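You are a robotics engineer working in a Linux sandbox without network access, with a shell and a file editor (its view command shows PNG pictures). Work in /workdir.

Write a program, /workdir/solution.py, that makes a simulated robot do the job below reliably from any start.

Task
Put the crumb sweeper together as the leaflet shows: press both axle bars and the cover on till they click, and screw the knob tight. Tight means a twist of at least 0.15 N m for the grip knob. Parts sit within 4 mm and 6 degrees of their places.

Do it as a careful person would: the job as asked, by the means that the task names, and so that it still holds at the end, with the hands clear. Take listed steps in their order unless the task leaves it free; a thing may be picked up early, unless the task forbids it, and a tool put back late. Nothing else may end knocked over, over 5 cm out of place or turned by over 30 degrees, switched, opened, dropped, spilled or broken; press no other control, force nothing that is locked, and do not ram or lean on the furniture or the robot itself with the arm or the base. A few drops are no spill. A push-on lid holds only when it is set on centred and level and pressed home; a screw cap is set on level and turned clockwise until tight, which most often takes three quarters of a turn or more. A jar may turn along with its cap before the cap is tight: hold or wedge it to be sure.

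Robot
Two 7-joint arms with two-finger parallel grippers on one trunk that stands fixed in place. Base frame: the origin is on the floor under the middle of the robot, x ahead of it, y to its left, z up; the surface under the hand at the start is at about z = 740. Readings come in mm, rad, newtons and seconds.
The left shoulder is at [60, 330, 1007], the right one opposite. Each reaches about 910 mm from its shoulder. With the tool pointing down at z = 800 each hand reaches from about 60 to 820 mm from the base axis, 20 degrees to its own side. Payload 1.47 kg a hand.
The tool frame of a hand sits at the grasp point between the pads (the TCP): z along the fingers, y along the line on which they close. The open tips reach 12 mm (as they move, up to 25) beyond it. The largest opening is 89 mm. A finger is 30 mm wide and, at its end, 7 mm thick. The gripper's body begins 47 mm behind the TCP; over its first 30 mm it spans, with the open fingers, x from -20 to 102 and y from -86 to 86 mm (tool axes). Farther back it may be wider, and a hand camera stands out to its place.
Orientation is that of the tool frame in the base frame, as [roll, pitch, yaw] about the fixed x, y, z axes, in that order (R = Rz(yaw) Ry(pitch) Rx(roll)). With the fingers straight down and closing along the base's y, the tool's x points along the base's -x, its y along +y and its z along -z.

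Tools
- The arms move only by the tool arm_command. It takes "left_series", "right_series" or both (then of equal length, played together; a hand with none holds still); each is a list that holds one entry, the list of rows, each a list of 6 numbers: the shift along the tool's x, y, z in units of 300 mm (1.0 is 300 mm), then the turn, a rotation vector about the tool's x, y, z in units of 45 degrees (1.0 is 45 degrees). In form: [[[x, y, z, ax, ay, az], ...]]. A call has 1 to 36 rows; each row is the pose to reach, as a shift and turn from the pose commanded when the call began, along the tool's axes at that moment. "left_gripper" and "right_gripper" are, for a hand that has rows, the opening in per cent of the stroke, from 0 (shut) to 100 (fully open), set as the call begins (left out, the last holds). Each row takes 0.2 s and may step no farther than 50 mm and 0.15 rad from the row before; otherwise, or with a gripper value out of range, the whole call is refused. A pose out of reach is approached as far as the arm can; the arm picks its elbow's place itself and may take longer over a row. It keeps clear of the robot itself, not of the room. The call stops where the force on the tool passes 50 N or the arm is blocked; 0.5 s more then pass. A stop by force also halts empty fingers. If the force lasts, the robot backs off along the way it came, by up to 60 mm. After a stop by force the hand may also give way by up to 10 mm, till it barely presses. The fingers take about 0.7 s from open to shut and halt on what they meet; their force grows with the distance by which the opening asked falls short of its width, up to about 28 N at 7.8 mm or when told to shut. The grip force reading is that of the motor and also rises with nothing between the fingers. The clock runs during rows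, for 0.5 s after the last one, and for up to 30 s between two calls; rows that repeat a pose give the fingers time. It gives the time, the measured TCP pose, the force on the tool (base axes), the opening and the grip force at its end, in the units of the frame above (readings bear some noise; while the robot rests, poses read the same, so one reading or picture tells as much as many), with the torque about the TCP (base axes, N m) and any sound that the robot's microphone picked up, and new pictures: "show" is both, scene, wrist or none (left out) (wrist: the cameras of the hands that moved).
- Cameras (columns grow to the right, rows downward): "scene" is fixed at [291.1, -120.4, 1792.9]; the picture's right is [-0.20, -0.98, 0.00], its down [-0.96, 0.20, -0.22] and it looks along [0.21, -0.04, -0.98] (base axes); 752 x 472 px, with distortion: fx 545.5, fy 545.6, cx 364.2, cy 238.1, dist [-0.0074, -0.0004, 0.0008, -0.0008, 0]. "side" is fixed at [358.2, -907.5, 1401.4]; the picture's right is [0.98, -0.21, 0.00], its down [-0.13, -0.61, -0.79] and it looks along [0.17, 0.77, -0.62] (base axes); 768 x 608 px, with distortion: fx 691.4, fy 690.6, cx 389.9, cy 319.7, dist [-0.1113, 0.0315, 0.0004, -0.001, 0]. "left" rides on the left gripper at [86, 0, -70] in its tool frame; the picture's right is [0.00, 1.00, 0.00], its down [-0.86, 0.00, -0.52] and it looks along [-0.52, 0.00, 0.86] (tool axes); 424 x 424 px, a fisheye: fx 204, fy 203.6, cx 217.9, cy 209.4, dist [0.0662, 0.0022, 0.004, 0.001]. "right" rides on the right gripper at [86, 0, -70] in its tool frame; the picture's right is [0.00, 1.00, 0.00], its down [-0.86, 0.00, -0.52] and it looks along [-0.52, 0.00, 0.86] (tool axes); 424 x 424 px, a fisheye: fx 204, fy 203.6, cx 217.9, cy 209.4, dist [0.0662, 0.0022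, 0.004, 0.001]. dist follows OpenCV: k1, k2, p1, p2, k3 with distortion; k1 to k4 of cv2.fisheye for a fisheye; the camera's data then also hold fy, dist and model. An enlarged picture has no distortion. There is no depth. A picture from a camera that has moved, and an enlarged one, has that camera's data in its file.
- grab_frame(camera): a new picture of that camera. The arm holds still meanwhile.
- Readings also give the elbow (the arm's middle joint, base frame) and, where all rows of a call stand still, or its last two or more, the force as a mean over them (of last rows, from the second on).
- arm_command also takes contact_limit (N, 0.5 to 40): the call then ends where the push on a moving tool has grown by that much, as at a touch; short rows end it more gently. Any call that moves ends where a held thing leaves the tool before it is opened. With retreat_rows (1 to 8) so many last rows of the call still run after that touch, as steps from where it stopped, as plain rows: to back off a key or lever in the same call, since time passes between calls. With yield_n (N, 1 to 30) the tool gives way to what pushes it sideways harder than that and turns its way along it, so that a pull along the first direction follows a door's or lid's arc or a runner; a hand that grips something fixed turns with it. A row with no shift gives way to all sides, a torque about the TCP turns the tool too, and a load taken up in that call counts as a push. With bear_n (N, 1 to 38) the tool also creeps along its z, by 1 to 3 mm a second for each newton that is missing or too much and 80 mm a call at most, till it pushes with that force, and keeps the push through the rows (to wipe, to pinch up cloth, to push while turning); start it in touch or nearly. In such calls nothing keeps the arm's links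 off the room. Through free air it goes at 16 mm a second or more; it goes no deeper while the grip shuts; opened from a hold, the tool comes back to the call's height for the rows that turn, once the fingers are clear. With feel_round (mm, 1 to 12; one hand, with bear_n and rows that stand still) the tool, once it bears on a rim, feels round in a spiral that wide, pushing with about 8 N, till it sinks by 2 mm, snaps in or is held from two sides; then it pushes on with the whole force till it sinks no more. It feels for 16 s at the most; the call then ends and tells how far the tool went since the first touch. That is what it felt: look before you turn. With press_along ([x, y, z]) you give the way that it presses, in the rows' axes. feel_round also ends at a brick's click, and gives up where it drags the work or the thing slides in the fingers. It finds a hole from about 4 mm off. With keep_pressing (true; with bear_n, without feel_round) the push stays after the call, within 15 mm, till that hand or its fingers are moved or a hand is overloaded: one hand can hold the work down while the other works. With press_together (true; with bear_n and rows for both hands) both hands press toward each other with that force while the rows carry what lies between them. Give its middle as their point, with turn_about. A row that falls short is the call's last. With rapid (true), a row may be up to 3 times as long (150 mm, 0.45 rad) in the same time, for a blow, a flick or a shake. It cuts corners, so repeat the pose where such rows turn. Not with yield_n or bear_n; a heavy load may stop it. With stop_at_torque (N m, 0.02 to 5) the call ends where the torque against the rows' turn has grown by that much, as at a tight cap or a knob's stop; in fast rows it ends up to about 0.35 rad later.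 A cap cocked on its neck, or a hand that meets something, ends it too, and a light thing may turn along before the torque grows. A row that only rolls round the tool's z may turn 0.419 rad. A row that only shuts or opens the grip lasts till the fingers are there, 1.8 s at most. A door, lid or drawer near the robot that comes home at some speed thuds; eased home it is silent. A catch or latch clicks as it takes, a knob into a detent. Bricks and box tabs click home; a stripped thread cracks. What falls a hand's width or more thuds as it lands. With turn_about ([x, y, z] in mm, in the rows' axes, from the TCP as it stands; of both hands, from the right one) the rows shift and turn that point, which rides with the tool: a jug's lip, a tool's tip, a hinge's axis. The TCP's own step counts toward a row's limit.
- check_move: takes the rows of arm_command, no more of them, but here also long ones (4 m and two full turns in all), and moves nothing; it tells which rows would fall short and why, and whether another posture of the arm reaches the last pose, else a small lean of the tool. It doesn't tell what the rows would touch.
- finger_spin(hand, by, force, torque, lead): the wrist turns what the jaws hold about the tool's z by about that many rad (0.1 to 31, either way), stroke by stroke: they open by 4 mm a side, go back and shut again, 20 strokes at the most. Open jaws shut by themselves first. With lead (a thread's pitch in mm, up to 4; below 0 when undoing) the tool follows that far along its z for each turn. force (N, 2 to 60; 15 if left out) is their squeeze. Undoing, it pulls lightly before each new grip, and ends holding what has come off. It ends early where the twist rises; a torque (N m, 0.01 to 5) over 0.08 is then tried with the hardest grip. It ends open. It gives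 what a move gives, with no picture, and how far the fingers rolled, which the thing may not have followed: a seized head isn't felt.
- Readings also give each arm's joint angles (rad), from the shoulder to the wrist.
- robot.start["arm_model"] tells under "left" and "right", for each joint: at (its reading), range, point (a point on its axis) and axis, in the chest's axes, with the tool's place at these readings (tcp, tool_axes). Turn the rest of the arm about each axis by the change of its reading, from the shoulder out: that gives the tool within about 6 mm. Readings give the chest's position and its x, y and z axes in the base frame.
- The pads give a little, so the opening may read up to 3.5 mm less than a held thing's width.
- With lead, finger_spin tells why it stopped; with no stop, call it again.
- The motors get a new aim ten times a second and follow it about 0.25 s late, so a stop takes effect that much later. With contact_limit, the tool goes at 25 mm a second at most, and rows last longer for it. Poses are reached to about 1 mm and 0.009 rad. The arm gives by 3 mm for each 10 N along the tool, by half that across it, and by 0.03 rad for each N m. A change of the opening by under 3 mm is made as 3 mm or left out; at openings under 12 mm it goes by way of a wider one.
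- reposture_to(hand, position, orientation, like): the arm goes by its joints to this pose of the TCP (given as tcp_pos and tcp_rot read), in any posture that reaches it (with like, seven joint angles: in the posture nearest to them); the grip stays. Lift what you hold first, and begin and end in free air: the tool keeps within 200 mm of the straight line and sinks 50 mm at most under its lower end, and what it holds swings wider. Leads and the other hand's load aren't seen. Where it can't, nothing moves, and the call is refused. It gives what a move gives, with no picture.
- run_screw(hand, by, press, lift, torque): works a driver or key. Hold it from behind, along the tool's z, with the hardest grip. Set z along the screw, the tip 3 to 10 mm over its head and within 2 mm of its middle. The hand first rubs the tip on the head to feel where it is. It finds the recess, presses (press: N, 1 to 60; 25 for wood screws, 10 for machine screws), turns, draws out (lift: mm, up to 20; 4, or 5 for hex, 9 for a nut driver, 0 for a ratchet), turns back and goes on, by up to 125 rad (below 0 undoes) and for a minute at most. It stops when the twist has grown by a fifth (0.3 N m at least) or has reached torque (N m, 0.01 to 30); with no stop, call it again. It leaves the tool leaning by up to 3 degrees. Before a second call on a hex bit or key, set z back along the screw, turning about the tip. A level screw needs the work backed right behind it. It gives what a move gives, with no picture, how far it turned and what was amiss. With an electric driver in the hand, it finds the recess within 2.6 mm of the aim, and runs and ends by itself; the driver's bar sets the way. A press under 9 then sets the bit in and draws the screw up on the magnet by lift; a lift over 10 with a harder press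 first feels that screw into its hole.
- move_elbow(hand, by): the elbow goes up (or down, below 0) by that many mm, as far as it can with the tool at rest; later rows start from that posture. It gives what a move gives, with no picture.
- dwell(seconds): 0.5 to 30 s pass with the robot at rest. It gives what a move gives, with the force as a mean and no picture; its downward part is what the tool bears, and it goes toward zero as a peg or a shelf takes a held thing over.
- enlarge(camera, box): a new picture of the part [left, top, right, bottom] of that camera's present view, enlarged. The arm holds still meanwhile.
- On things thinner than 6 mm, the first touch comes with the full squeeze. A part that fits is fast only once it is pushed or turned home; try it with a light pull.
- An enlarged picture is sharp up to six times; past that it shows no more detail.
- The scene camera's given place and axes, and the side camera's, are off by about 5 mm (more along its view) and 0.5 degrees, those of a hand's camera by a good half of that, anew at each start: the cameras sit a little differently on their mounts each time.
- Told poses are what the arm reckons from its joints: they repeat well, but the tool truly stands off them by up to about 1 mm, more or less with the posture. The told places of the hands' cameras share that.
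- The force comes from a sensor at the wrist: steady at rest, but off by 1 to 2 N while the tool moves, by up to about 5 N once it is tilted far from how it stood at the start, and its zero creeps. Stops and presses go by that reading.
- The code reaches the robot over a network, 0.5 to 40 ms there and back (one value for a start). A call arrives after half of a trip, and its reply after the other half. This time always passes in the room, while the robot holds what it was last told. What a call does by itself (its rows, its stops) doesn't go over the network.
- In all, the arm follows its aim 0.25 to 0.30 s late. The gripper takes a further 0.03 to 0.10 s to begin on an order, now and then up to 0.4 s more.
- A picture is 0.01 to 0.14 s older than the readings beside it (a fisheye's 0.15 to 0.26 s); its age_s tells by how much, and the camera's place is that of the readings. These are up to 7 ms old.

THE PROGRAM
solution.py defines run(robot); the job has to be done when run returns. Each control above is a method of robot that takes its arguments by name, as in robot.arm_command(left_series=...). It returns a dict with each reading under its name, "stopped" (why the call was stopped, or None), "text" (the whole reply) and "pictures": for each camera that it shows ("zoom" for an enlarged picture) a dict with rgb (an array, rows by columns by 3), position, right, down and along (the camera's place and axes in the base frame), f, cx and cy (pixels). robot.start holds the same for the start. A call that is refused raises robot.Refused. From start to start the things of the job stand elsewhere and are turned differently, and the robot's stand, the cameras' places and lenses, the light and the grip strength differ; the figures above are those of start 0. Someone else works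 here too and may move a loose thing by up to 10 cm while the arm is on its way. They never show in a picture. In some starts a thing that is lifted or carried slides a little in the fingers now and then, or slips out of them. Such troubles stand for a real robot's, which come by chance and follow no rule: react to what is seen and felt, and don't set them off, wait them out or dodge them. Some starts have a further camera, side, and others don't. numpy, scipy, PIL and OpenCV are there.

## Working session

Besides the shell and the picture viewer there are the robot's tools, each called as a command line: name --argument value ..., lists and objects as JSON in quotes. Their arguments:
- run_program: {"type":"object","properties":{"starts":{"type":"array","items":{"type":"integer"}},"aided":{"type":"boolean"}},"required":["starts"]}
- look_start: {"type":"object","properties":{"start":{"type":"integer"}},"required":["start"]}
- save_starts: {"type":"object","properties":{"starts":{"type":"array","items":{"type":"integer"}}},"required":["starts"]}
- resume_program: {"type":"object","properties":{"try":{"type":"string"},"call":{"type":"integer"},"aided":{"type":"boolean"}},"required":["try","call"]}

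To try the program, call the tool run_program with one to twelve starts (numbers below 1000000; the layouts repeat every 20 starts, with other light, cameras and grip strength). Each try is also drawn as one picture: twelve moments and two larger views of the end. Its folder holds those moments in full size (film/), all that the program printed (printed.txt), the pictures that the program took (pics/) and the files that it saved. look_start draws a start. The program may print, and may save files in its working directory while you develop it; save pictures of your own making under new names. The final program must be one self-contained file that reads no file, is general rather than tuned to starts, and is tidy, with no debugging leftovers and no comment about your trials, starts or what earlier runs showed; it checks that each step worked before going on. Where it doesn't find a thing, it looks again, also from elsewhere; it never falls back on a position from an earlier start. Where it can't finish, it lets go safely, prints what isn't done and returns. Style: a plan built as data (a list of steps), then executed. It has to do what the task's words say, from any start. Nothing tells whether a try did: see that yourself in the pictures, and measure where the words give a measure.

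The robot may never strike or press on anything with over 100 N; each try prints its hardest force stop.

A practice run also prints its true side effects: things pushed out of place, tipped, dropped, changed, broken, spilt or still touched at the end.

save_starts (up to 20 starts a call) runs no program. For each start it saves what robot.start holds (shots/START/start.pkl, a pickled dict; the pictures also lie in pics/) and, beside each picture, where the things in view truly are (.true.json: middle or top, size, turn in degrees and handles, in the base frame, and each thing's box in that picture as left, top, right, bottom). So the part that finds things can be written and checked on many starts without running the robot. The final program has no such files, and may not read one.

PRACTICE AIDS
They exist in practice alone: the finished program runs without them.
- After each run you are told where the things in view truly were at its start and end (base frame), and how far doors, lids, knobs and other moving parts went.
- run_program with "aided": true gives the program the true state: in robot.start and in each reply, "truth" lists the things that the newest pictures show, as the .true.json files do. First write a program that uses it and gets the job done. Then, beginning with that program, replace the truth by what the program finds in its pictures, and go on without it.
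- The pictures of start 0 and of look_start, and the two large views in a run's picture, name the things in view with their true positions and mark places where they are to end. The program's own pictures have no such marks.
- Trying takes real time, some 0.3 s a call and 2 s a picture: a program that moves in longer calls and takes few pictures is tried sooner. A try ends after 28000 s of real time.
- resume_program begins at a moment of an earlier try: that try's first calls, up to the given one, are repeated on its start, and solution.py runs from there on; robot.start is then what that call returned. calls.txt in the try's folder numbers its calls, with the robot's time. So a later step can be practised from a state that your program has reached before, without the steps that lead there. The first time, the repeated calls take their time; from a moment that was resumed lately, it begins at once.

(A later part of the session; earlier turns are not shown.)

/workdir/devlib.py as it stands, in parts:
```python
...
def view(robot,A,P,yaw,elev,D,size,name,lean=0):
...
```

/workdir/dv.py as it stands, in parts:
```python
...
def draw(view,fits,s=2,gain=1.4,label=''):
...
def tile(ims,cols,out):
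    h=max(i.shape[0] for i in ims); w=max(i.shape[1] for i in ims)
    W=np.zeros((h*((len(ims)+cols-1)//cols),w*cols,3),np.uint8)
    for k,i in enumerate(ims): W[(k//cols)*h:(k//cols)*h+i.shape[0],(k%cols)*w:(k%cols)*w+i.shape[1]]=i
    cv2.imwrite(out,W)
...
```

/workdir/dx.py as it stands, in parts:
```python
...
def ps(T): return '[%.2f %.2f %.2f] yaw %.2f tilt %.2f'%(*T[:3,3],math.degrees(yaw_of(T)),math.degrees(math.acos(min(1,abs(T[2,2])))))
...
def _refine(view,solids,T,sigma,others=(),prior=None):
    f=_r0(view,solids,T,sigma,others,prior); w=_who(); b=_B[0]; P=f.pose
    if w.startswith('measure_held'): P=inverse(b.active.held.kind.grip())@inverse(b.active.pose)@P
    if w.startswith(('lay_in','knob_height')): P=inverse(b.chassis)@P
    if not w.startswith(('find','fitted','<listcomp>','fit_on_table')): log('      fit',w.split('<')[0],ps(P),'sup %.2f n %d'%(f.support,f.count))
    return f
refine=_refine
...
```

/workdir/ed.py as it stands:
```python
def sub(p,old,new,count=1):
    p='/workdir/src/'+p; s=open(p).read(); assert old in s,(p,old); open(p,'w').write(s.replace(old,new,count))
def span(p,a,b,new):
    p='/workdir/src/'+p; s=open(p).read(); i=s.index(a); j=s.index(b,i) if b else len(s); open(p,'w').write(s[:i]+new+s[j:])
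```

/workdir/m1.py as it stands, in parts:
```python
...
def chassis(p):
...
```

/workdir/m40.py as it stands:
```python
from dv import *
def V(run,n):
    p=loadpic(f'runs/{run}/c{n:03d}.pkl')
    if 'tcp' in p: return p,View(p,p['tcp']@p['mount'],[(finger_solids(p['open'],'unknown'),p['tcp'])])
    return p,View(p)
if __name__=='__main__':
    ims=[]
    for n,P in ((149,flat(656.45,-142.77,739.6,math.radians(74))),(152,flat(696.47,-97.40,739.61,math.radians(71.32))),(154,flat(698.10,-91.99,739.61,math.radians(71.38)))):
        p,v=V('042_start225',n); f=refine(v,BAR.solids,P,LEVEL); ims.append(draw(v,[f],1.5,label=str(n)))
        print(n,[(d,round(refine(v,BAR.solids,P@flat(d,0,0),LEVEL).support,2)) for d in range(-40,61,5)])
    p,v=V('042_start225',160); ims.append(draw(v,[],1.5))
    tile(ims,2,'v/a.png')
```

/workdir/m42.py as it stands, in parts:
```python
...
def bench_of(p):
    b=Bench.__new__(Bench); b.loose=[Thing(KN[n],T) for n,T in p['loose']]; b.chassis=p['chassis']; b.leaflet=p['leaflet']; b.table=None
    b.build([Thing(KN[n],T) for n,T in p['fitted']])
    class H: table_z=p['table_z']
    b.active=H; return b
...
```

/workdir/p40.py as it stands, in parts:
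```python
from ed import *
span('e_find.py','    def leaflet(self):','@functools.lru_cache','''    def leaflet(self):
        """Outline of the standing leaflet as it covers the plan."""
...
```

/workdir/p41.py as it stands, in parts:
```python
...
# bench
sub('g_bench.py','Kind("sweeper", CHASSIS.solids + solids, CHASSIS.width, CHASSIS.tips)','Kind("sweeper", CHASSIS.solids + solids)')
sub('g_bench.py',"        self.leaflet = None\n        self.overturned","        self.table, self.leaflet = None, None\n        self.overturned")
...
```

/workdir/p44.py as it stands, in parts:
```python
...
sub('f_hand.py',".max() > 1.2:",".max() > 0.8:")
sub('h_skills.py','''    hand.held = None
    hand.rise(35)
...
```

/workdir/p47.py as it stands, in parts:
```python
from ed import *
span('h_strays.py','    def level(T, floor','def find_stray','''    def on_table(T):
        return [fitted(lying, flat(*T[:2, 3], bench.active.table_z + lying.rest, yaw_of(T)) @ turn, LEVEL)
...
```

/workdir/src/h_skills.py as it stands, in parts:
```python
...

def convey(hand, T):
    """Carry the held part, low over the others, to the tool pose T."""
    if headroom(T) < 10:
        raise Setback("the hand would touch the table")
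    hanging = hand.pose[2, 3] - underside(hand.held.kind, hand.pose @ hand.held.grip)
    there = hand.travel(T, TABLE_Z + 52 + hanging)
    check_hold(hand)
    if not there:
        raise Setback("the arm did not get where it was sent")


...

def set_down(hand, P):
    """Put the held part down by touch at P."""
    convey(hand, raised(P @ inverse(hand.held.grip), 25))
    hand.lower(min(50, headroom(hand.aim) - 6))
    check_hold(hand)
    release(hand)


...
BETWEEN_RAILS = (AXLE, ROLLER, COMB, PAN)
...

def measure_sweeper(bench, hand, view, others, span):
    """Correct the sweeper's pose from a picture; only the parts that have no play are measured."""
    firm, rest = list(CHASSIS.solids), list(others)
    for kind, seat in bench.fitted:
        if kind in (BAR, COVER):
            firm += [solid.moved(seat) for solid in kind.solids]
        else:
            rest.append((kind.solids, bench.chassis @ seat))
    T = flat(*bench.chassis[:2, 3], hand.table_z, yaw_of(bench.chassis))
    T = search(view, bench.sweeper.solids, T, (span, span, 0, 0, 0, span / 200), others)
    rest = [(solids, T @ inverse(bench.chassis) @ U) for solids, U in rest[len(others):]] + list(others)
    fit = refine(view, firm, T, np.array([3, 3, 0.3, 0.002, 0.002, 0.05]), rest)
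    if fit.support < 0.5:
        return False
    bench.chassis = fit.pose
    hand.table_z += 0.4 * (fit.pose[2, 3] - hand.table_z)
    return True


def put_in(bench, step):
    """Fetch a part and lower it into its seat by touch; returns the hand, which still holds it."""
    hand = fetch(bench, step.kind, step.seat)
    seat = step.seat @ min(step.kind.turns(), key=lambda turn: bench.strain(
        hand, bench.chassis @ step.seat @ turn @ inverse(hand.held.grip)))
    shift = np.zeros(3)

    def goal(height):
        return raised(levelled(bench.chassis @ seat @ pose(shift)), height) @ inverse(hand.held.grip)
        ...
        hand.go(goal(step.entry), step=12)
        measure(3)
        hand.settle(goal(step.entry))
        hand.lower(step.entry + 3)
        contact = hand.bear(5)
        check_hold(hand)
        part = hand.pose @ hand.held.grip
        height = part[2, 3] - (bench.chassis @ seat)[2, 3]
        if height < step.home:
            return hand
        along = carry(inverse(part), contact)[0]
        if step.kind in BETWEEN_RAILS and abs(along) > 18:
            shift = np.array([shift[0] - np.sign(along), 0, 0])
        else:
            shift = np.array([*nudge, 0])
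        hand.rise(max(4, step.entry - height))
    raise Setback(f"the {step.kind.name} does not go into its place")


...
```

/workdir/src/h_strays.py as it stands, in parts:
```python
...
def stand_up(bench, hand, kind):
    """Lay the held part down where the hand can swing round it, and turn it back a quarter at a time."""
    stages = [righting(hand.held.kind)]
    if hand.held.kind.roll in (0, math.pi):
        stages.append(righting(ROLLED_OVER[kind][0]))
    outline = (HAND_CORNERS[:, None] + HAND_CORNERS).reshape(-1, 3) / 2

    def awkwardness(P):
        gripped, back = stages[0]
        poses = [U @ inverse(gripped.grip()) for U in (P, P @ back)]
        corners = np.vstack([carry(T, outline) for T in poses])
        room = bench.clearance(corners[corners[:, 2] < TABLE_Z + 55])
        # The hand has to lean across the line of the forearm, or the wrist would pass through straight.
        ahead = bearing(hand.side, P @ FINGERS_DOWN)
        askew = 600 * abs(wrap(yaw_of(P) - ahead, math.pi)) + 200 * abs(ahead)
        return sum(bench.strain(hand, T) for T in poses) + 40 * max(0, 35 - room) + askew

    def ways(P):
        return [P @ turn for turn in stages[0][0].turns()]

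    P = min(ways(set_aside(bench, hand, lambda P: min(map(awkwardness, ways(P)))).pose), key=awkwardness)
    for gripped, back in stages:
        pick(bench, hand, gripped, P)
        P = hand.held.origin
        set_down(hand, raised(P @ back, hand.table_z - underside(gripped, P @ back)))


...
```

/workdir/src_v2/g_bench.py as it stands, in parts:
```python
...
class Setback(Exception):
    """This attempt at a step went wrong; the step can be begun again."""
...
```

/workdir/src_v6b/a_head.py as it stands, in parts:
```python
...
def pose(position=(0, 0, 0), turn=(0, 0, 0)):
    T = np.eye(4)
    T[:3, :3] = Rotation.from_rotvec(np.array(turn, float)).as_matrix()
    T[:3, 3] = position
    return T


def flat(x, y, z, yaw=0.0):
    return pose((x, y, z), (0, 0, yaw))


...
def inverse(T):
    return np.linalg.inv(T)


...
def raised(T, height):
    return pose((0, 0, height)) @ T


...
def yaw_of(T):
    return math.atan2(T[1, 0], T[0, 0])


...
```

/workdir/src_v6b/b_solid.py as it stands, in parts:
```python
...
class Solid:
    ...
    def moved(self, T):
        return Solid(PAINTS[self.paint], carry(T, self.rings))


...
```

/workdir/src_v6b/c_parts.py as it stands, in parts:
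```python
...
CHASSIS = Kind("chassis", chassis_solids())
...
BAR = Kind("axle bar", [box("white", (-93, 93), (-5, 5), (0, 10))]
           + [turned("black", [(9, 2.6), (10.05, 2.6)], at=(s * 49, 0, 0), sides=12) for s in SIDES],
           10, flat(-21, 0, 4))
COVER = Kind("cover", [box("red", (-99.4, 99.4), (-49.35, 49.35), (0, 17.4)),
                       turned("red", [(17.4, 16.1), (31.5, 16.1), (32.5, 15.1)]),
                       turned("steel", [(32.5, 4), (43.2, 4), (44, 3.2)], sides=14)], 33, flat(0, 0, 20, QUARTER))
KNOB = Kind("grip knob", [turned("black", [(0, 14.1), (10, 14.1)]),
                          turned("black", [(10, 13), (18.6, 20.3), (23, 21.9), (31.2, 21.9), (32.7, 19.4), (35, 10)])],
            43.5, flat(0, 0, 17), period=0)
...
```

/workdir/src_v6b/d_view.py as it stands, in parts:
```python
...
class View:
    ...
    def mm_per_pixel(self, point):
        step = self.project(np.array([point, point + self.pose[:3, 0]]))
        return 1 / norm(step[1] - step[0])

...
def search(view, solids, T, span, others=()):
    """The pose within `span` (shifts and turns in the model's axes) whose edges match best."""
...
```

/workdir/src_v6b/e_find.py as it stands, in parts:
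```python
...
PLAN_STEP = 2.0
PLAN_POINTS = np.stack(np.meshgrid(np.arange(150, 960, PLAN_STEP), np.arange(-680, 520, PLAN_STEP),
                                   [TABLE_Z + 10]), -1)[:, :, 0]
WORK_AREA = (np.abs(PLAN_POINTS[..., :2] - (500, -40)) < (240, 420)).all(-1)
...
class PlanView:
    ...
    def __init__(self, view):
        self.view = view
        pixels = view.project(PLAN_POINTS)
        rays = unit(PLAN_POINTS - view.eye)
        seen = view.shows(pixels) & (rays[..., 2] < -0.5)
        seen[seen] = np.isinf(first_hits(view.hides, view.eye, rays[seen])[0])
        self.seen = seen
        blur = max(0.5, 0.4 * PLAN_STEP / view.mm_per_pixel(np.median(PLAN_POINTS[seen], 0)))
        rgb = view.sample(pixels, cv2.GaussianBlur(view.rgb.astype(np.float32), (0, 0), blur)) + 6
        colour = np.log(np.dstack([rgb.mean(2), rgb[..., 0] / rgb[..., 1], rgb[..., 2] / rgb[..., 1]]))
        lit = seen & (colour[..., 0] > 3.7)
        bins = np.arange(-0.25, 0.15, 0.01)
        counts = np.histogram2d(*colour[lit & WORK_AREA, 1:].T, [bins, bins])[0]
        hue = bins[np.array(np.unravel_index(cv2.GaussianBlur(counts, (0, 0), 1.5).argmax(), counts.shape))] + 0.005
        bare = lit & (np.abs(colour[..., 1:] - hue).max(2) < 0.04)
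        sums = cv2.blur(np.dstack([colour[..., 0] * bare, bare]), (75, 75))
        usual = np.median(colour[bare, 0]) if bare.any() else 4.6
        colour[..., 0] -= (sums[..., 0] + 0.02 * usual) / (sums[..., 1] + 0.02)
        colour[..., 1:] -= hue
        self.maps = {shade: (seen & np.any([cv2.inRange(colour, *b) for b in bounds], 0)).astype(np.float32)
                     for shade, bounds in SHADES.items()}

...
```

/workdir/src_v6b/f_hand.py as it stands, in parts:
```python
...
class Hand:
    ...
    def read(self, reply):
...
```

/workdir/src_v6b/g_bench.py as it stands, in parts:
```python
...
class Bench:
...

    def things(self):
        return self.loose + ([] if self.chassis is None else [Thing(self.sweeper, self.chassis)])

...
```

```bash
cd /workdir; n=$(grep -n "did not get" runs/043_start228/log.txt | cut -d: -f1); sed -n "$((n-14)),$((n+12))p" runs/043_start228/log.txt | cut -c1-200; echo; grep -n "SETBACK\|STRAY\|DROPPED\|SURVEY" runs/043_start229/log.txt | cut -c1-130 | uniq -f1 | head -40; echo;  grep -n "SETBACK\|STRAY\|DROPPED\|SURVEY" runs/043_start232/log.txt | cut -c1-130
```

```text
      fit measure_sweeper [555.21 -120.14 739.41] yaw 88.42 tilt 0.21 sup 0.80 n 662
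      fit lay_in [49.28 0.41 3.05] yaw 89.45 tilt 0.05 sup 0.98 n 66
      AGREE 0.87
== PICK crumb pan left lean 0
#131 200s travel<park<use r [380.50 -520.40 998.00] yaw -59.99 tilt 0.25 F [ 0.1 -0.2 -0.5] T [0.03 0.   0.  ] o 32.6 q7 0.77
#132 205s travel<approach<pick l [720.90 55.70 831.60] yaw -75.57 tilt 0.12 F [ 0.3 -0.1  0.5] T [ 0.02  0.03 -0.01] o 44.9 q7 -0.89
#133 pic left look<sight<pick
      fit look [721.84 50.47 833.87] yaw -75.44 tilt 0.21 sup 1.00 n 162
      fit fit_on_table [727.73 63.08 740.00] yaw -77.44 tilt 0.00 sup 0.10 n 168
SETBACK the crumb pan is not where it was
#134 208s rise<free_hand<run l [720.90 55.90 861.20] yaw -75.57 tilt 0.15 F [ 0.4 -0.1  0.4] T [ 0.02  0.06 -0.01] o 44.9 q7 -0.90
== PICK crumb pan left lean 0.3
#135 209s travel<approach<pick l [720.50 57.50 864.10] yaw -72.08 tilt 0.12 F [ 0.4 -0.1  0.6] T [ 0.03  0.05 -0.02] o 44.9 q7 -0.83
SHORT 79.6736481927681 False
SETBACK the arm did not get where it was sent
#136 210s rise<free_hand<run l [719.80 57.80 879.80] yaw -72.08 tilt 0.12 F [ 0.5 -0.1  0.3] T [ 0.03  0.07 -0.01] o 44.9 q7 -0.85
#137 211s travel<park<use l [717.30 58.50 889.50] yaw -72.08 tilt 0.12 F [ 0.5 -0.2  0.4] T [ 0.04  0.08 -0.01] o 44.9 q7 -0.85
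SHORT 582.2059687086692 False
#138 212s park<use<overviews l [717.10 59.50 900.00] yaw -72.08 tilt 0.24 F [ 0.4 -0.5  0.1] T [ 0.08  0.06 -0.01] o 44.9 q7 -0.85
#139 215s park<use<overviews l [379.60 520.30 1000.10] yaw 60.10 tilt 0.24 F [0.3 0.  0.3] T [ 0.01  0.04 -0.01] o 44.9 q7 0.61
#140 pic scene overviews<find_stray<recover
#141 pic side overviews<find_stray<recover
#142 221s travel<approach<look_round l [697.60 126.50 814.30] yaw -77.69 tilt 25.63 F [ 0.3 -0.2  0.2] T [0.03 0.06 0.  ] o 39.4 q7 -0.76
#143 pic left look<look_round<find_stray
#144 224s travel<approach<look_round l [803.70 159.10 861.30] yaw -78.21 tilt 25.70 F [ 0.  -0.2  0.7] T [0.03 0.06 0.  ] o 39.4 q7 -0.97
#145 pic left look<look_round<find_stray
STRAY crumb pan ('up', '[824.34 83.09 751.89] yaw 104.46 tilt 0.01', 'room 228') truth None

5:SURVEY [436.26 -89.17 740.00] yaw 82.68 tilt 0.00 [('cover', 519, -367), ('bar', 286, -16), ('bar', 347, -86), ('pan', 590, 288)
55:SETBACK the wheel axle has slipped
68:STRAY wheel axle ('up', '[404.06 205.44 748.95] yaw 140.25 tilt 0.01', 'room 12') truth None
85:STRAY wheel axle ('up', '[580.25 41.00 748.94] yaw 179.74 tilt 0.01', 'room 57') truth None
405:DROPPED -70
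406:SETBACK injected
417:STRAY grip knob ('up', '[433.13 -155.55 792.78] yaw 75.50 tilt 1.35', 'room 0') truth None
434:STRAY grip knob ('rolled2', '[414.56 151.73 757.92] yaw -61.23 tilt 0.00', 'room 100') truth None
481:STRAY grip knob ('up', '[640.09 -294.19 757.84] yaw 148.85 tilt 0.00', 'room 177') truth None
518:SETBACK the knob is not on its stud
529:STRAY grip knob ('up', '[446.41 -78.10 791.72] yaw 110.32 tilt 1.12', 'room 0') truth None
547:STRAY grip knob None truth None
626:SURVEY [458.00 35.75 740.00] yaw 83.06 tilt 0.00 []
627:SETBACK the grip knob is not to be seen
638:STRAY grip knob ('up', '[481.27 99.37 792.69] yaw -158.49 tilt 0.89', 'room 0') truth None
655:STRAY grip knob ('up', '[579.51 1.99 757.19] yaw 117.92 tilt 0.00', 'room 52') truth None

5:SURVEY [542.12 -229.84 740.01] yaw 94.34 tilt 0.01 [('cover', 701, -506), ('bar', 696, -216), ('bar', 392, -253), ('pan', 530, -
21:SETBACK the wheel axle has slipped
34:STRAY wheel axle ('up', '[521.81 -150.15 752.26] yaw -115.57 tilt 2.26', 'room 0') truth None
51:STRAY wheel axle ('up', '[420.20 -40.28 748.90] yaw -134.66 tilt 0.02', 'room 56') truth None
403:SETBACK the cover has slipped
414:STRAY cover ('up', '[680.51 -488.19 761.06] yaw 179.22 tilt 0.00', 'room 113') truth None
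463:STRAY grip knob None truth None
471:STRAY grip knob ('up', '[505.46 -511.19 757.27] yaw 6.79 tilt 0.00', 'room 154') truth None
486:DROPPED -70
487:SETBACK injected
498:STRAY grip knob ('up', '[560.49 -291.69 792.20] yaw 151.30 tilt 1.73', 'room 0') truth None
515:STRAY grip knob ('up', '[440.14 -1.44 757.49] yaw 92.17 tilt 0.00', 'room 116') truth None
```

```bash
cd /workdir; sed -n '417,434p;497,552p' runs/043_start229/log.txt | cut -c1-165
```

```text
STRAY grip knob ('up', '[433.13 -155.55 792.78] yaw 75.50 tilt 1.35', 'room 0') truth None
#286 472s travel<approach<take_up l [431.90 -155.90 865.50] yaw -59.70 tilt 1.29 F [-0.5  0.4 -0.1] T [-0.07 -0.08 -0.02] o 52.0 q7 -0.16
#287 473s take_up<recover<fetch l [431.40 -155.40 845.20] yaw -59.70 tilt 1.29 F [-0.8  0.3 -0.1] T [-0.06 -0.12  0.  ] o 52.0 q7 -0.16
#288 475s lower<grasp<take_up l [431.80 -155.40 815.30] yaw -59.70 tilt 1.29 F [-0.7  0.2 -0.2] T [-0.03 -0.12 -0.01] o 52.0 q7 -0.16
#289 476s grip<grasp<take_up l [431.80 -155.40 815.50] yaw -59.70 tilt 1.29 F [-0.8  0.3  0. ] T [-0.05 -0.11  0.  ] o 43.6 q7 -0.16
#290 478s grasp<take_up<recover l [431.90 -156.10 835.80] yaw -59.70 tilt 1.29 F [-0.9  0.3 -0.5] T [-0.05 -0.14 -0.01] o 43.6 q7 -0.16
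#291 483s travel<convey<set_down l [438.80 100.20 804.90] yaw -45.21 tilt 0.24 F [-0.6  0.3 -0.2] T [-0.06 -0.1  -0.01] o 43.6 q7 -0.29
#292 484s lower<set_down<set_aside l [438.90 100.30 800.00] yaw -45.21 tilt 0.24 F [-0.7  0.2 -0.2] T [-0.03 -0.11 -0.01] o 43.6 q7 -0.29 STOP row 4 (
#293 485s grip<release<set_down l [439.10 100.30 800.10] yaw -45.21 tilt 0.24 F [-0.6  0.2 -0.2] T [-0.03 -0.1  -0.01] o 49.1 q7 -0.29
#294 487s rise<release<set_down l [439.00 100.20 835.40] yaw -45.21 tilt 0.24 F [-0.4  0.4 -0.3] T [-0.06 -0.07 -0.01] o 49.1 q7 -0.27
#295 491s travel<park<use l [379.20 520.20 999.90] yaw 60.22 tilt 0.15 F [-0.7  0.3 -0.1] T [-0.04 -0.11  0.  ] o 49.1 q7 0.71
#296 pic scene overviews<find_stray<recover
#297 pic side overviews<find_stray<recover
#298 496s travel<approach<look_round r [426.80 77.50 870.50] yaw 39.42 tilt 0.27 F [ 0.  -0.5  0.5] T [ 0.08  0.   -0.01] o 40.4 q7 0.02
#299 pic right look<look_round<find_stray
#300 498s travel<approach<look_round r [353.80 169.70 870.50] yaw 39.30 tilt 0.23 F [ 0.  -0.6  0.5] T [ 0.09 -0.01 -0.01] o 40.4 q7 0.24
#301 pic right look<look_round<find_stray
STRAY grip knob ('rolled2', '[414.56 151.73 757.92] yaw -61.23 tilt 0.00', 'room 100') truth None
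#352 627s put_in<start_thread<run r [447.00 -78.40 871.40] yaw 37.59 tilt 0.23 F [ 0.1 -0.5  0.1] T [ 0.06 -0.01  0.  ] o 43.9 q7 -0.18
#353 629s put_in<start_thread<run r [447.40 -78.80 844.70] yaw 37.59 tilt 0.19 F [ 0.  -0.6  0.2] T [ 0.07 -0.02 -0.01] o 43.9 q7 -0.24
#354 pic right look<measure<put_in
      fit measure_held [0.15 0.01 -0.01] yaw 0.00 tilt 0.01 sup 1.00 n 71
      fit measure_sweeper [447.28 -78.43 740.35] yaw 82.49 tilt 0.01 sup 0.35 n 151
#355 630s settle<put_in<start_thread r [446.90 -77.80 844.80] yaw 37.59 tilt 0.19 F [-0.2 -0.7  0.3] T [ 0.1  -0.03 -0.01] o 43.9 q7 -0.24
#356 632s settle<put_in<start_thread r [446.70 -79.20 844.80] yaw 37.59 tilt 0.19 F [-0.1 -0.6  0.2] T [ 0.08 -0.03 -0.01] o 43.9 q7 -0.24
#357 634s lower<put_in<start_thread r [447.10 -79.20 826.10] yaw 37.59 tilt 0.19 F [-0.1 -0.5  0.4] T [ 0.07 -0.02  0.  ] o 43.9 q7 -0.28
#358 635s bear<put_in<start_thread r [447.00 -79.20 816.80] yaw 37.59 tilt 0.19 F [-0.2 -0.4  0.2] T [ 0.05 -0.04 -0.01] o 43.9 q7 -0.29
      BEAR grip knob [-0.61 -0.38 36.08] yaw -44.92 tilt 0.19 contact [  4.02 -31.99]
#359 637s bear<run_down<start_thread r [448.60 -78.40 814.80] yaw 37.47 tilt 0.40 F [-4.8 -3.3 17.7] T [-0.01  0.13  0.  ] o 43.9 q7 -0.30
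      BEAR grip knob [0.54 -1.95 34.09] yaw -45.04 tilt 0.40 contact [-1.48  2.4 ]
#360 639s roll<run_down<start_thread r [451.80 -78.20 815.00] yaw 3.21 tilt 0.69 F [ 1.5 -2.2 16.8] T [-0.07  0.03  0.04] o 43.9 q7 0.26
#361 640s rise<release<start_thread r [446.70 -79.80 814.90] yaw 3.27 tilt 0.25 F [ 0.  -0.6  1.1] T [ 0.03 -0.02 -0.02] o 43.9 q7 0.27
#362 641s grip<release<start_thread r [446.70 -79.80 814.90] yaw 3.27 tilt 0.25 F [ 0.  -0.5  0.3] T [ 0.07  0.   -0.01] o 49.1 q7 0.27
#363 643s rise<release<start_thread r [447.20 -79.80 849.50] yaw 3.27 tilt 0.25 F [-0.3 -0.5  0.2] T [ 0.07 -0.05 -0.01] o 49.1 q7 0.35
#364 646s hover<tighten<run r [447.30 -78.10 862.00] yaw 82.39 tilt 0.15 F [-0.1 -0.6  0.3] T [ 0.08 -0.02 -0.01] o 55.2 q7 -0.96
#365 647s hover<tighten<run r [447.40 -78.70 847.10] yaw 82.39 tilt 0.15 F [-0.1 -0.4  0.5] T [ 0.06 -0.02 -0.01] o 55.2 q7 -0.99
#366 pic right look<knob_height<tighten
      fit measure_sweeper [447.57 -77.85 739.87] yaw 82.60 tilt 0.03 sup 0.55 n 224
      fit knob_height [-0.01 0.11 42.38] yaw 0.00 tilt 0.11 sup 0.23 n 80
SETBACK the knob is not on its stud
#367 648s rise<free_hand<run r [447.00 -78.40 877.30] yaw 82.39 tilt 0.12 F [-0.1 -0.5  0.3] T [ 0.07 -0.02 -0.01] o 55.2 q7 -0.94
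#368 654s travel<park<use r [380.00 -520.30 999.10] yaw -60.10 tilt 0.30 F [ 0.  -0.4  0.5] T [ 0.05 -0.02 -0.01] o 55.2 q7 0.84
#369 pic scene overviews<find_stray<recover
#370 pic side overviews<find_stray<recover
#371 658s travel<approach<look_round l [390.30 -89.10 869.00] yaw -48.19 tilt 0.12 F [-0.4  0.6 -0.8] T [-0.11 -0.06 -0.01] o 40.0 q7 0.09
#372 pic left look<look_round<find_stray
      fit measure_sweeper [450.19 -54.85 739.51] yaw 82.33 tilt 0.01 sup 0.48 n 262
#373 661s travel<approach<look_round l [480.20 -9.50 868.80] yaw -48.19 tilt 0.12 F [-0.7  0.4 -0.8] T [-0.07 -0.11 -0.01] o 40.0 q7 -0.16
#374 pic left look<look_round<find_stray
      fit measure_sweeper [449.13 -60.29 739.40] yaw 82.32 tilt 0.09 sup 0.49 n 408
STRAY grip knob ('up', '[446.41 -78.10 791.72] yaw 110.32 tilt 1.12', 'room 0') truth None
#375 692s travel<approach<take_up l [446.60 -78.10 864.10] yaw -24.52 tilt 1.11 F [-0.6  0.7 -0.9] T [-0.11 -0.1  -0.01] o 51.2 q7 0.37
#376 693s take_up<recover<fetch l [446.90 -77.70 844.40] yaw -24.58 tilt 1.11 F [-0.5  0.4 -1. ] T [-0.07 -0.08 -0.01] o 51.2 q7 0.37
#377 695s lower<grasp<take_up l [447.00 -78.00 813.40] yaw -24.58 tilt 1.11 F [-0.5  0.5 -0.8] T [-0.09 -0.07  0.  ] o 51.2 q7 0.37
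#378 697s grip<grasp<take_up l [446.90 -78.00 813.60] yaw -24.58 tilt 1.11 F [-0.6  0.5 -0.6] T [-0.09 -0.1  -0.01] o 43.2 q7 0.37
#379 698s grasp<take_up<recover l [446.60 -77.80 834.10] yaw -24.58 tilt 1.11 F [-0.6  0.5 -1.1] T [-0.08 -0.09 -0.02] o 43.2 q7 0.37
#380 702s travel<convey<set_down l [481.70 98.90 813.20] yaw -45.09 tilt 0.29 F [-4.5  2.2 15.6] T [ 0.01  0.1  -0.01] o 43.2 q7 -0.29
SHORT 9.056166932173785 True
#381 703s lower<set_down<set_aside l [480.30 99.80 813.40] yaw -45.09 tilt 0.35 F [-0.4  0.9  0.2] T [-0.08 -0.12 -0.02] o 43.2 q7 -0.29 STOP row 2 (
#382 705s grip<release<set_down l [480.10 100.50 813.40] yaw -45.15 tilt 0.21 F [-0.7  0.6 -0.9] T [-0.1  -0.11 -0.02] o 48.8 q7 -0.30
#383 706s rise<release<set_down l [480.50 100.20 847.70] yaw -45.15 tilt 0.21 F [-0.8  0.6 -0.8] T [-0.11 -0.11 -0.01] o 48.8 q7 -0.30
#384 710s travel<park<use l [378.00 519.00 1000.70] yaw 60.22 tilt 0.35 F [-0.7  0.7 -0.9] T [-0.12 -0.11 -0.01] o 48.8 q7 0.66
#385 pic scene overviews<find_stray<recover
#386 pic side overviews<find_stray<recover
#387 715s travel<approach<look_round r [506.00 36.40 870.10] yaw 39.25 tilt 0.24 F [ 0.2 -0.5  0.5] T [ 0.07  0.02 -0.01] o 40.4 q7 -0.13
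#388 pic right look<look_round<find_stray
#389 717s travel<approach<look_round r [430.70 129.20 871.10] yaw 39.25 tilt 0.24 F [-0.1 -0.6  0.4] T [ 0.08 -0.02 -0.02] o 40.4 q7 0.09
#390 pic right look<look_round<find_stray
STRAY grip knob None truth None
#391 738s travel<park<use r [379.80 -520.70 999.10] yaw -60.10 tilt 0.23 F [-0.1 -0.5  0.3] T [ 0.07 -0.02 -0.02] o 40.4 q7 0.89
#392 743s travel<approach<look_round l [362.20 -64.20 869.90] yaw -49.50 tilt 0.15 F [-0.7  0.6 -1. ] T [-0.11 -0.11 -0.02] o 40.0 q7 0.10
#393 pic left look<look_round<find_stray
      fit measure_sweeper [438.05 -55.03 739.48] yaw 82.93 tilt 0.02 sup 0.33 n 274
#394 745s travel<approach<look_round l [453.20 14.40 869.60] yaw -49.50 tilt 0.15 F [-0.7  0.6 -1. ] T [-0.11 -0.1  -0.02] o 40.0 q7 -0.16
```

```bash
cd /workdir; sed -n '380,497p' runs/043_start229/log.txt | grep -B2 "measure_sweeper" | grep -v "^--\|measure_held" | cut -c1-120; grep "^#292" runs/043_start229/log.txt | cut -c140-300; grep "^#381" runs/043_start229/log.txt | cut -c140-300; cat > m48.py <<'P'
from m40 import *
import sys
ims=[]
for n in map(int,sys.argv[2:]):
    p,v=V(sys.argv[1],n); i=draw(v,[],1,label=str(n)); ims.append(cv2.resize(i,None,fx=300/i.shape[0],fy=300/i.shape[0],interpolation=cv2.INTER_AREA))
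tile(ims,3,'v/a.png')
P
python3 m48.py 043_start229 281 296 369 351 354 366
```

```text
      fit measure_sweeper [433.98 -85.82 740.55] yaw 83.03 tilt 0.11 sup 0.88 n 488
#282 440s travel<approach<look_round l [378.10 -183.40 868.80] yaw -37.99 tilt 0.15 F [-0.7  0.1 -0.1] T [-0.01 -0.11 -0
#283 pic left look<look_round<find_stray
      fit measure_sweeper [436.42 -82.10 739.54] yaw 82.79 tilt 0.04 sup 0.81 n 227
#284 443s travel<approach<look_round l [452.50 -88.80 869.70] yaw -37.99 tilt 0.15 F [-0.8  0.1  0.1] T [-0.01 -0.14 -0.
#285 pic left look<look_round<find_stray
      fit measure_sweeper [435.60 -82.55 739.52] yaw 82.79 tilt 0.09 sup 0.85 n 401
#351 pic right look<measure<put_in
      fit measure_sweeper [446.95 -78.42 740.16] yaw 82.51 tilt 0.01 sup 0.57 n 320
TOP row 4 (
OP row 2 (
```

View /workdir/v/a.png

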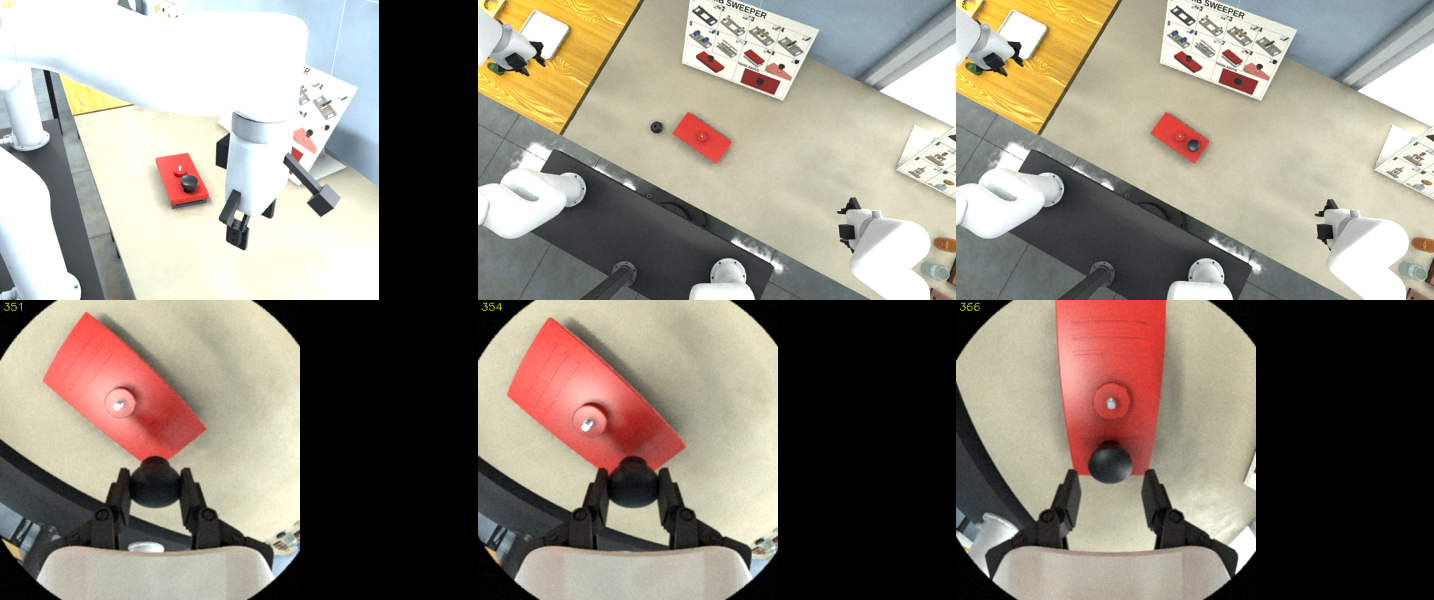

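```bash
cd /workdir; cat > m49.py <<'P'
from m42 import *
for n in (283,285,351,354,366,372,374,393):
    p,v=V('043_start229',n); b=bench_of(p); o=[]
    if p['held']: o=[(KNOB.solids,p['tcp']@p['held'][1])]
    T=flat(*b.chassis[:2,3],p['table_z'],yaw_of(b.chassis)); S=np.array([3,3,.3,.002,.002,.05])
    T=search(v,b.sweeper.solids,T,(24,24,0,0,0,.12),o); t=time.time(); f=refine(v,b.sweeper.solids,T,S,o); t1=time.time()-t
    U=search(v,b.sweeper.solids,f.pose,(110,0,0,0,0,0),o); g=refine(v,b.sweeper.solids,U,S,o)
    print(n,ps(f.pose),'%.2f %d'%(f.support,f.count),'|',ps(g.pose),'%.2f %d'%(g.support,g.count),'%.2fs'%t1)
P
python3 m49.py; grep -h "fit measure_sweeper" runs/04[23]*/log.txt | grep -o "sup [0-9.]*" | cut -c5-7 | sort | uniq -c
```

```text
283 [436.42 -82.11 739.53] yaw 82.79 tilt 0.04 0.81 227 | [436.43 -81.96 739.33] yaw 82.79 tilt 0.08 0.82 227 0.28s
285 [435.60 -82.54 739.52] yaw 82.80 tilt 0.09 0.85 401 | [435.58 -82.54 739.42] yaw 82.78 tilt 0.17 0.85 403 0.26s
351 [446.96 -78.42 740.16] yaw 82.52 tilt 0.01 0.57 321 | [454.30 -21.17 739.53] yaw 82.65 tilt 0.08 0.94 359 0.20s
354 [443.51 -102.27 740.25] yaw 82.11 tilt 0.00 0.35 119 | [454.16 -20.67 739.50] yaw 82.63 tilt 0.06 0.89 196 0.22s
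366 [447.56 -77.96 739.88] yaw 82.60 tilt 0.03 0.48 299 | [447.52 -78.17 739.67] yaw 82.55 tilt 0.05 0.50 298 0.22s
372 [450.20 -54.84 739.50] yaw 82.33 tilt 0.01 0.48 262 | [455.12 -18.09 739.50] yaw 82.34 tilt 0.08 0.78 268 0.17s
374 [449.12 -60.32 739.39] yaw 82.32 tilt 0.09 0.50 408 | [454.78 -18.45 739.30] yaw 82.30 tilt 0.16 0.86 394 0.18s
393 [438.07 -54.94 739.47] yaw 82.94 tilt 0.02 0.33 274 | [449.12 33.80 739.26] yaw 82.91 tilt 0.02 0.70 216 0.17s
      4 0.2
      8 0.3
      3 0.4
      8 0.5
     32 0.6
    160 0.7
    506 0.8
    124 0.9
```

```bash
cd /workdir; python3 - <<'P'
import sys; sys.path.insert(0,'/workdir')
from ed import *
sub('h_skills.py','''def convey(hand, T):
    """Carry the held part, low over the others, to the tool pose T."""''','''def convey(hand, T, tallest=COVER.high[2]):
    """Carry the held part to the tool pose T, low over the tallest thing that may be in its way."""''')
sub('h_skills.py','TABLE_Z + 52 + hanging','TABLE_Z + tallest + 8 + hanging')
sub('h_skills.py','''def set_down(hand, P):
    """Put the held part down by touch at P."""
    convey(hand, raised(P @ inverse(hand.held.grip), 25))''','''def set_down(bench, hand, P):
    """Put the held part down by touch at P."""
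    convey(hand, raised(P @ inverse(hand.held.grip), 25), max(COVER.high[2], bench.sweeper.high[2]))''')
sub('h_skills.py','    set_down(hand, P)\n','    set_down(bench, hand, P)\n')
sub('h_strays.py','set_down(hand, raised(','set_down(bench, hand, raised(')
span('h_skills.py','def measure_sweeper(','def put_in','''def measure_sweeper(bench, hand, view, others, span):
    """Correct the sweeper's pose from a picture; only the parts that have no play are measured."""
    firm = CHASSIS.solids + [solid.moved(seat) for kind, seat in bench.fitted if kind not in BETWEEN_RAILS
                             and kind is not KNOB for solid in kind.solids]

    def fitted(T, spans):
        T = search(view, bench.sweeper.solids, T, spans, others)
        rest = [(kind.solids, T @ seat) for kind, seat in bench.fitted if kind not in (BAR, COVER)]
        return refine(view, firm, T, np.array([3, 3, 0.3, 0.002, 0.002, 0.05]), rest + others)

    fit = fitted(flat(*bench.chassis[:2, 3], hand.table_z, yaw_of(bench.chassis)), (span, span, 0, 0, 0, span / 200))
    if span > 10 and fit.support < 0.7:
        fit = max(fit, fitted(fit.pose, (110, 0, 0, 0, 0, 0)), key=merit)
    if fit.support < 0.5:
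        return False
    bench.chassis = fit.pose
    hand.table_z += 0.4 * (fit.pose[2, 3] - hand.table_z)
    return True


''')
sub('h_skills.py','''    firm = CHASSIS.solids + [solid.moved(seat) for kind, seat in bench.fitted if kind not in BETWEEN_RAILS
                             and kind is not KNOB for solid in kind.solids]
''','''    firm = CHASSIS.solids + [solid.moved(seat) for kind, seat in bench.fitted if kind in (BAR, COVER)
                             for solid in kind.solids]
''')
sub('h_skills.py','''        if height < step.home:
            return hand
''','''        if height < -6:
            raise bench.sweeper_lost()
        if height < step.home:
            return hand
''')
s=open('/workdir/src/h_skills.py').read()
import re
s,n=re.subn(r'( +)bench\.chassis = None\n +raise Setback\("the sweeper is not where it was"\)\n',r'\1raise bench.sweeper_lost()\n',s); print(n)
open('/workdir/src/h_skills.py','w').write(s)
sub('g_bench.py','''    def things(self):''','''    def sweeper_lost(self):
        self.chassis = None
        return Setback("the sweeper is not where it was")

    def things(self):''')
sub('e_find.py','''        blur = max(0.5, 0.4 * PLAN_STEP / view.mm_per_pixel(np.median(PLAN_POINTS[seen], 0)))
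''','''        middle = np.median(PLAN_POINTS[seen if seen.any() else WORK_AREA], 0)
        blur = max(0.5, 0.4 * PLAN_STEP / view.mm_per_pixel(middle))
''')
P
grep -n "measure_sweeper(" src/*.py; grep -h "BEAR" runs/04*/log.txt | python3 -c "
import sys,re,collections
seat={'wheel axle':9.1,'brush roller':12.3,'comb':6.4,'crumb pan':3,'axle bar':20,'cover':15.7,'grip knob':48.2}; d=collections.defaultdict(list)
for l in sys.stdin:
    m=re.search(r'BEAR (.*?) \[(\S+) (\S+) (\S+)\]',l); d[m[1]].append(float(m[4])-seat[m[1]])
for k,v in d.items(): print(k,len(v),[round(x,1) for x in sorted(v)[:4]])"
sed -i "s/if not w.startswith(('find','fitted','<listcomp>','fit_on_table')): log(/if w.startswith('fitted<measure_sweeper'): w='measure_sweeper'\n    if not w.startswith(('find','fitted','<listcomp>','fit_on_table')): log(/" dx.py; ./mk.sh
```

```text
3
src/h_skills.py:240:def measure_sweeper(bench, hand, view, others, span):
src/h_skills.py:273:        return measure_sweeper(bench, hand, view, [measure_held(bench, hand, view)], span)
src/h_skills.py:306:    measure_sweeper(bench, hand, view, [], 4)
src/h_skills.py:330:        if not measure_sweeper(bench, hand, hand.look(), [], 24):
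src/h_skills.py:407:    if not any(measure_sweeper(bench, hand, view, [], span) for span in (6, 30)):
src/h_strays.py:15:        measure_sweeper(bench, hand, view, [], 20)
grip knob 49 [-14.1, -12.1, 7.0, 7.0]
wheel axle 56 [-1.0, -0.5, -0.3, -0.3]
brush roller 56 [-1.6, -1.0, -0.9, -0.8]
comb 28 [-1.6, -1.3, -1.2, -1.1]
crumb pan 60 [-1.4, -1.4, -1.4, -1.3]
axle bar 69 [0.3, 0.9, 1.0, 1.0]
cover 28 [0.6, 0.7, 0.7, 0.7]
```

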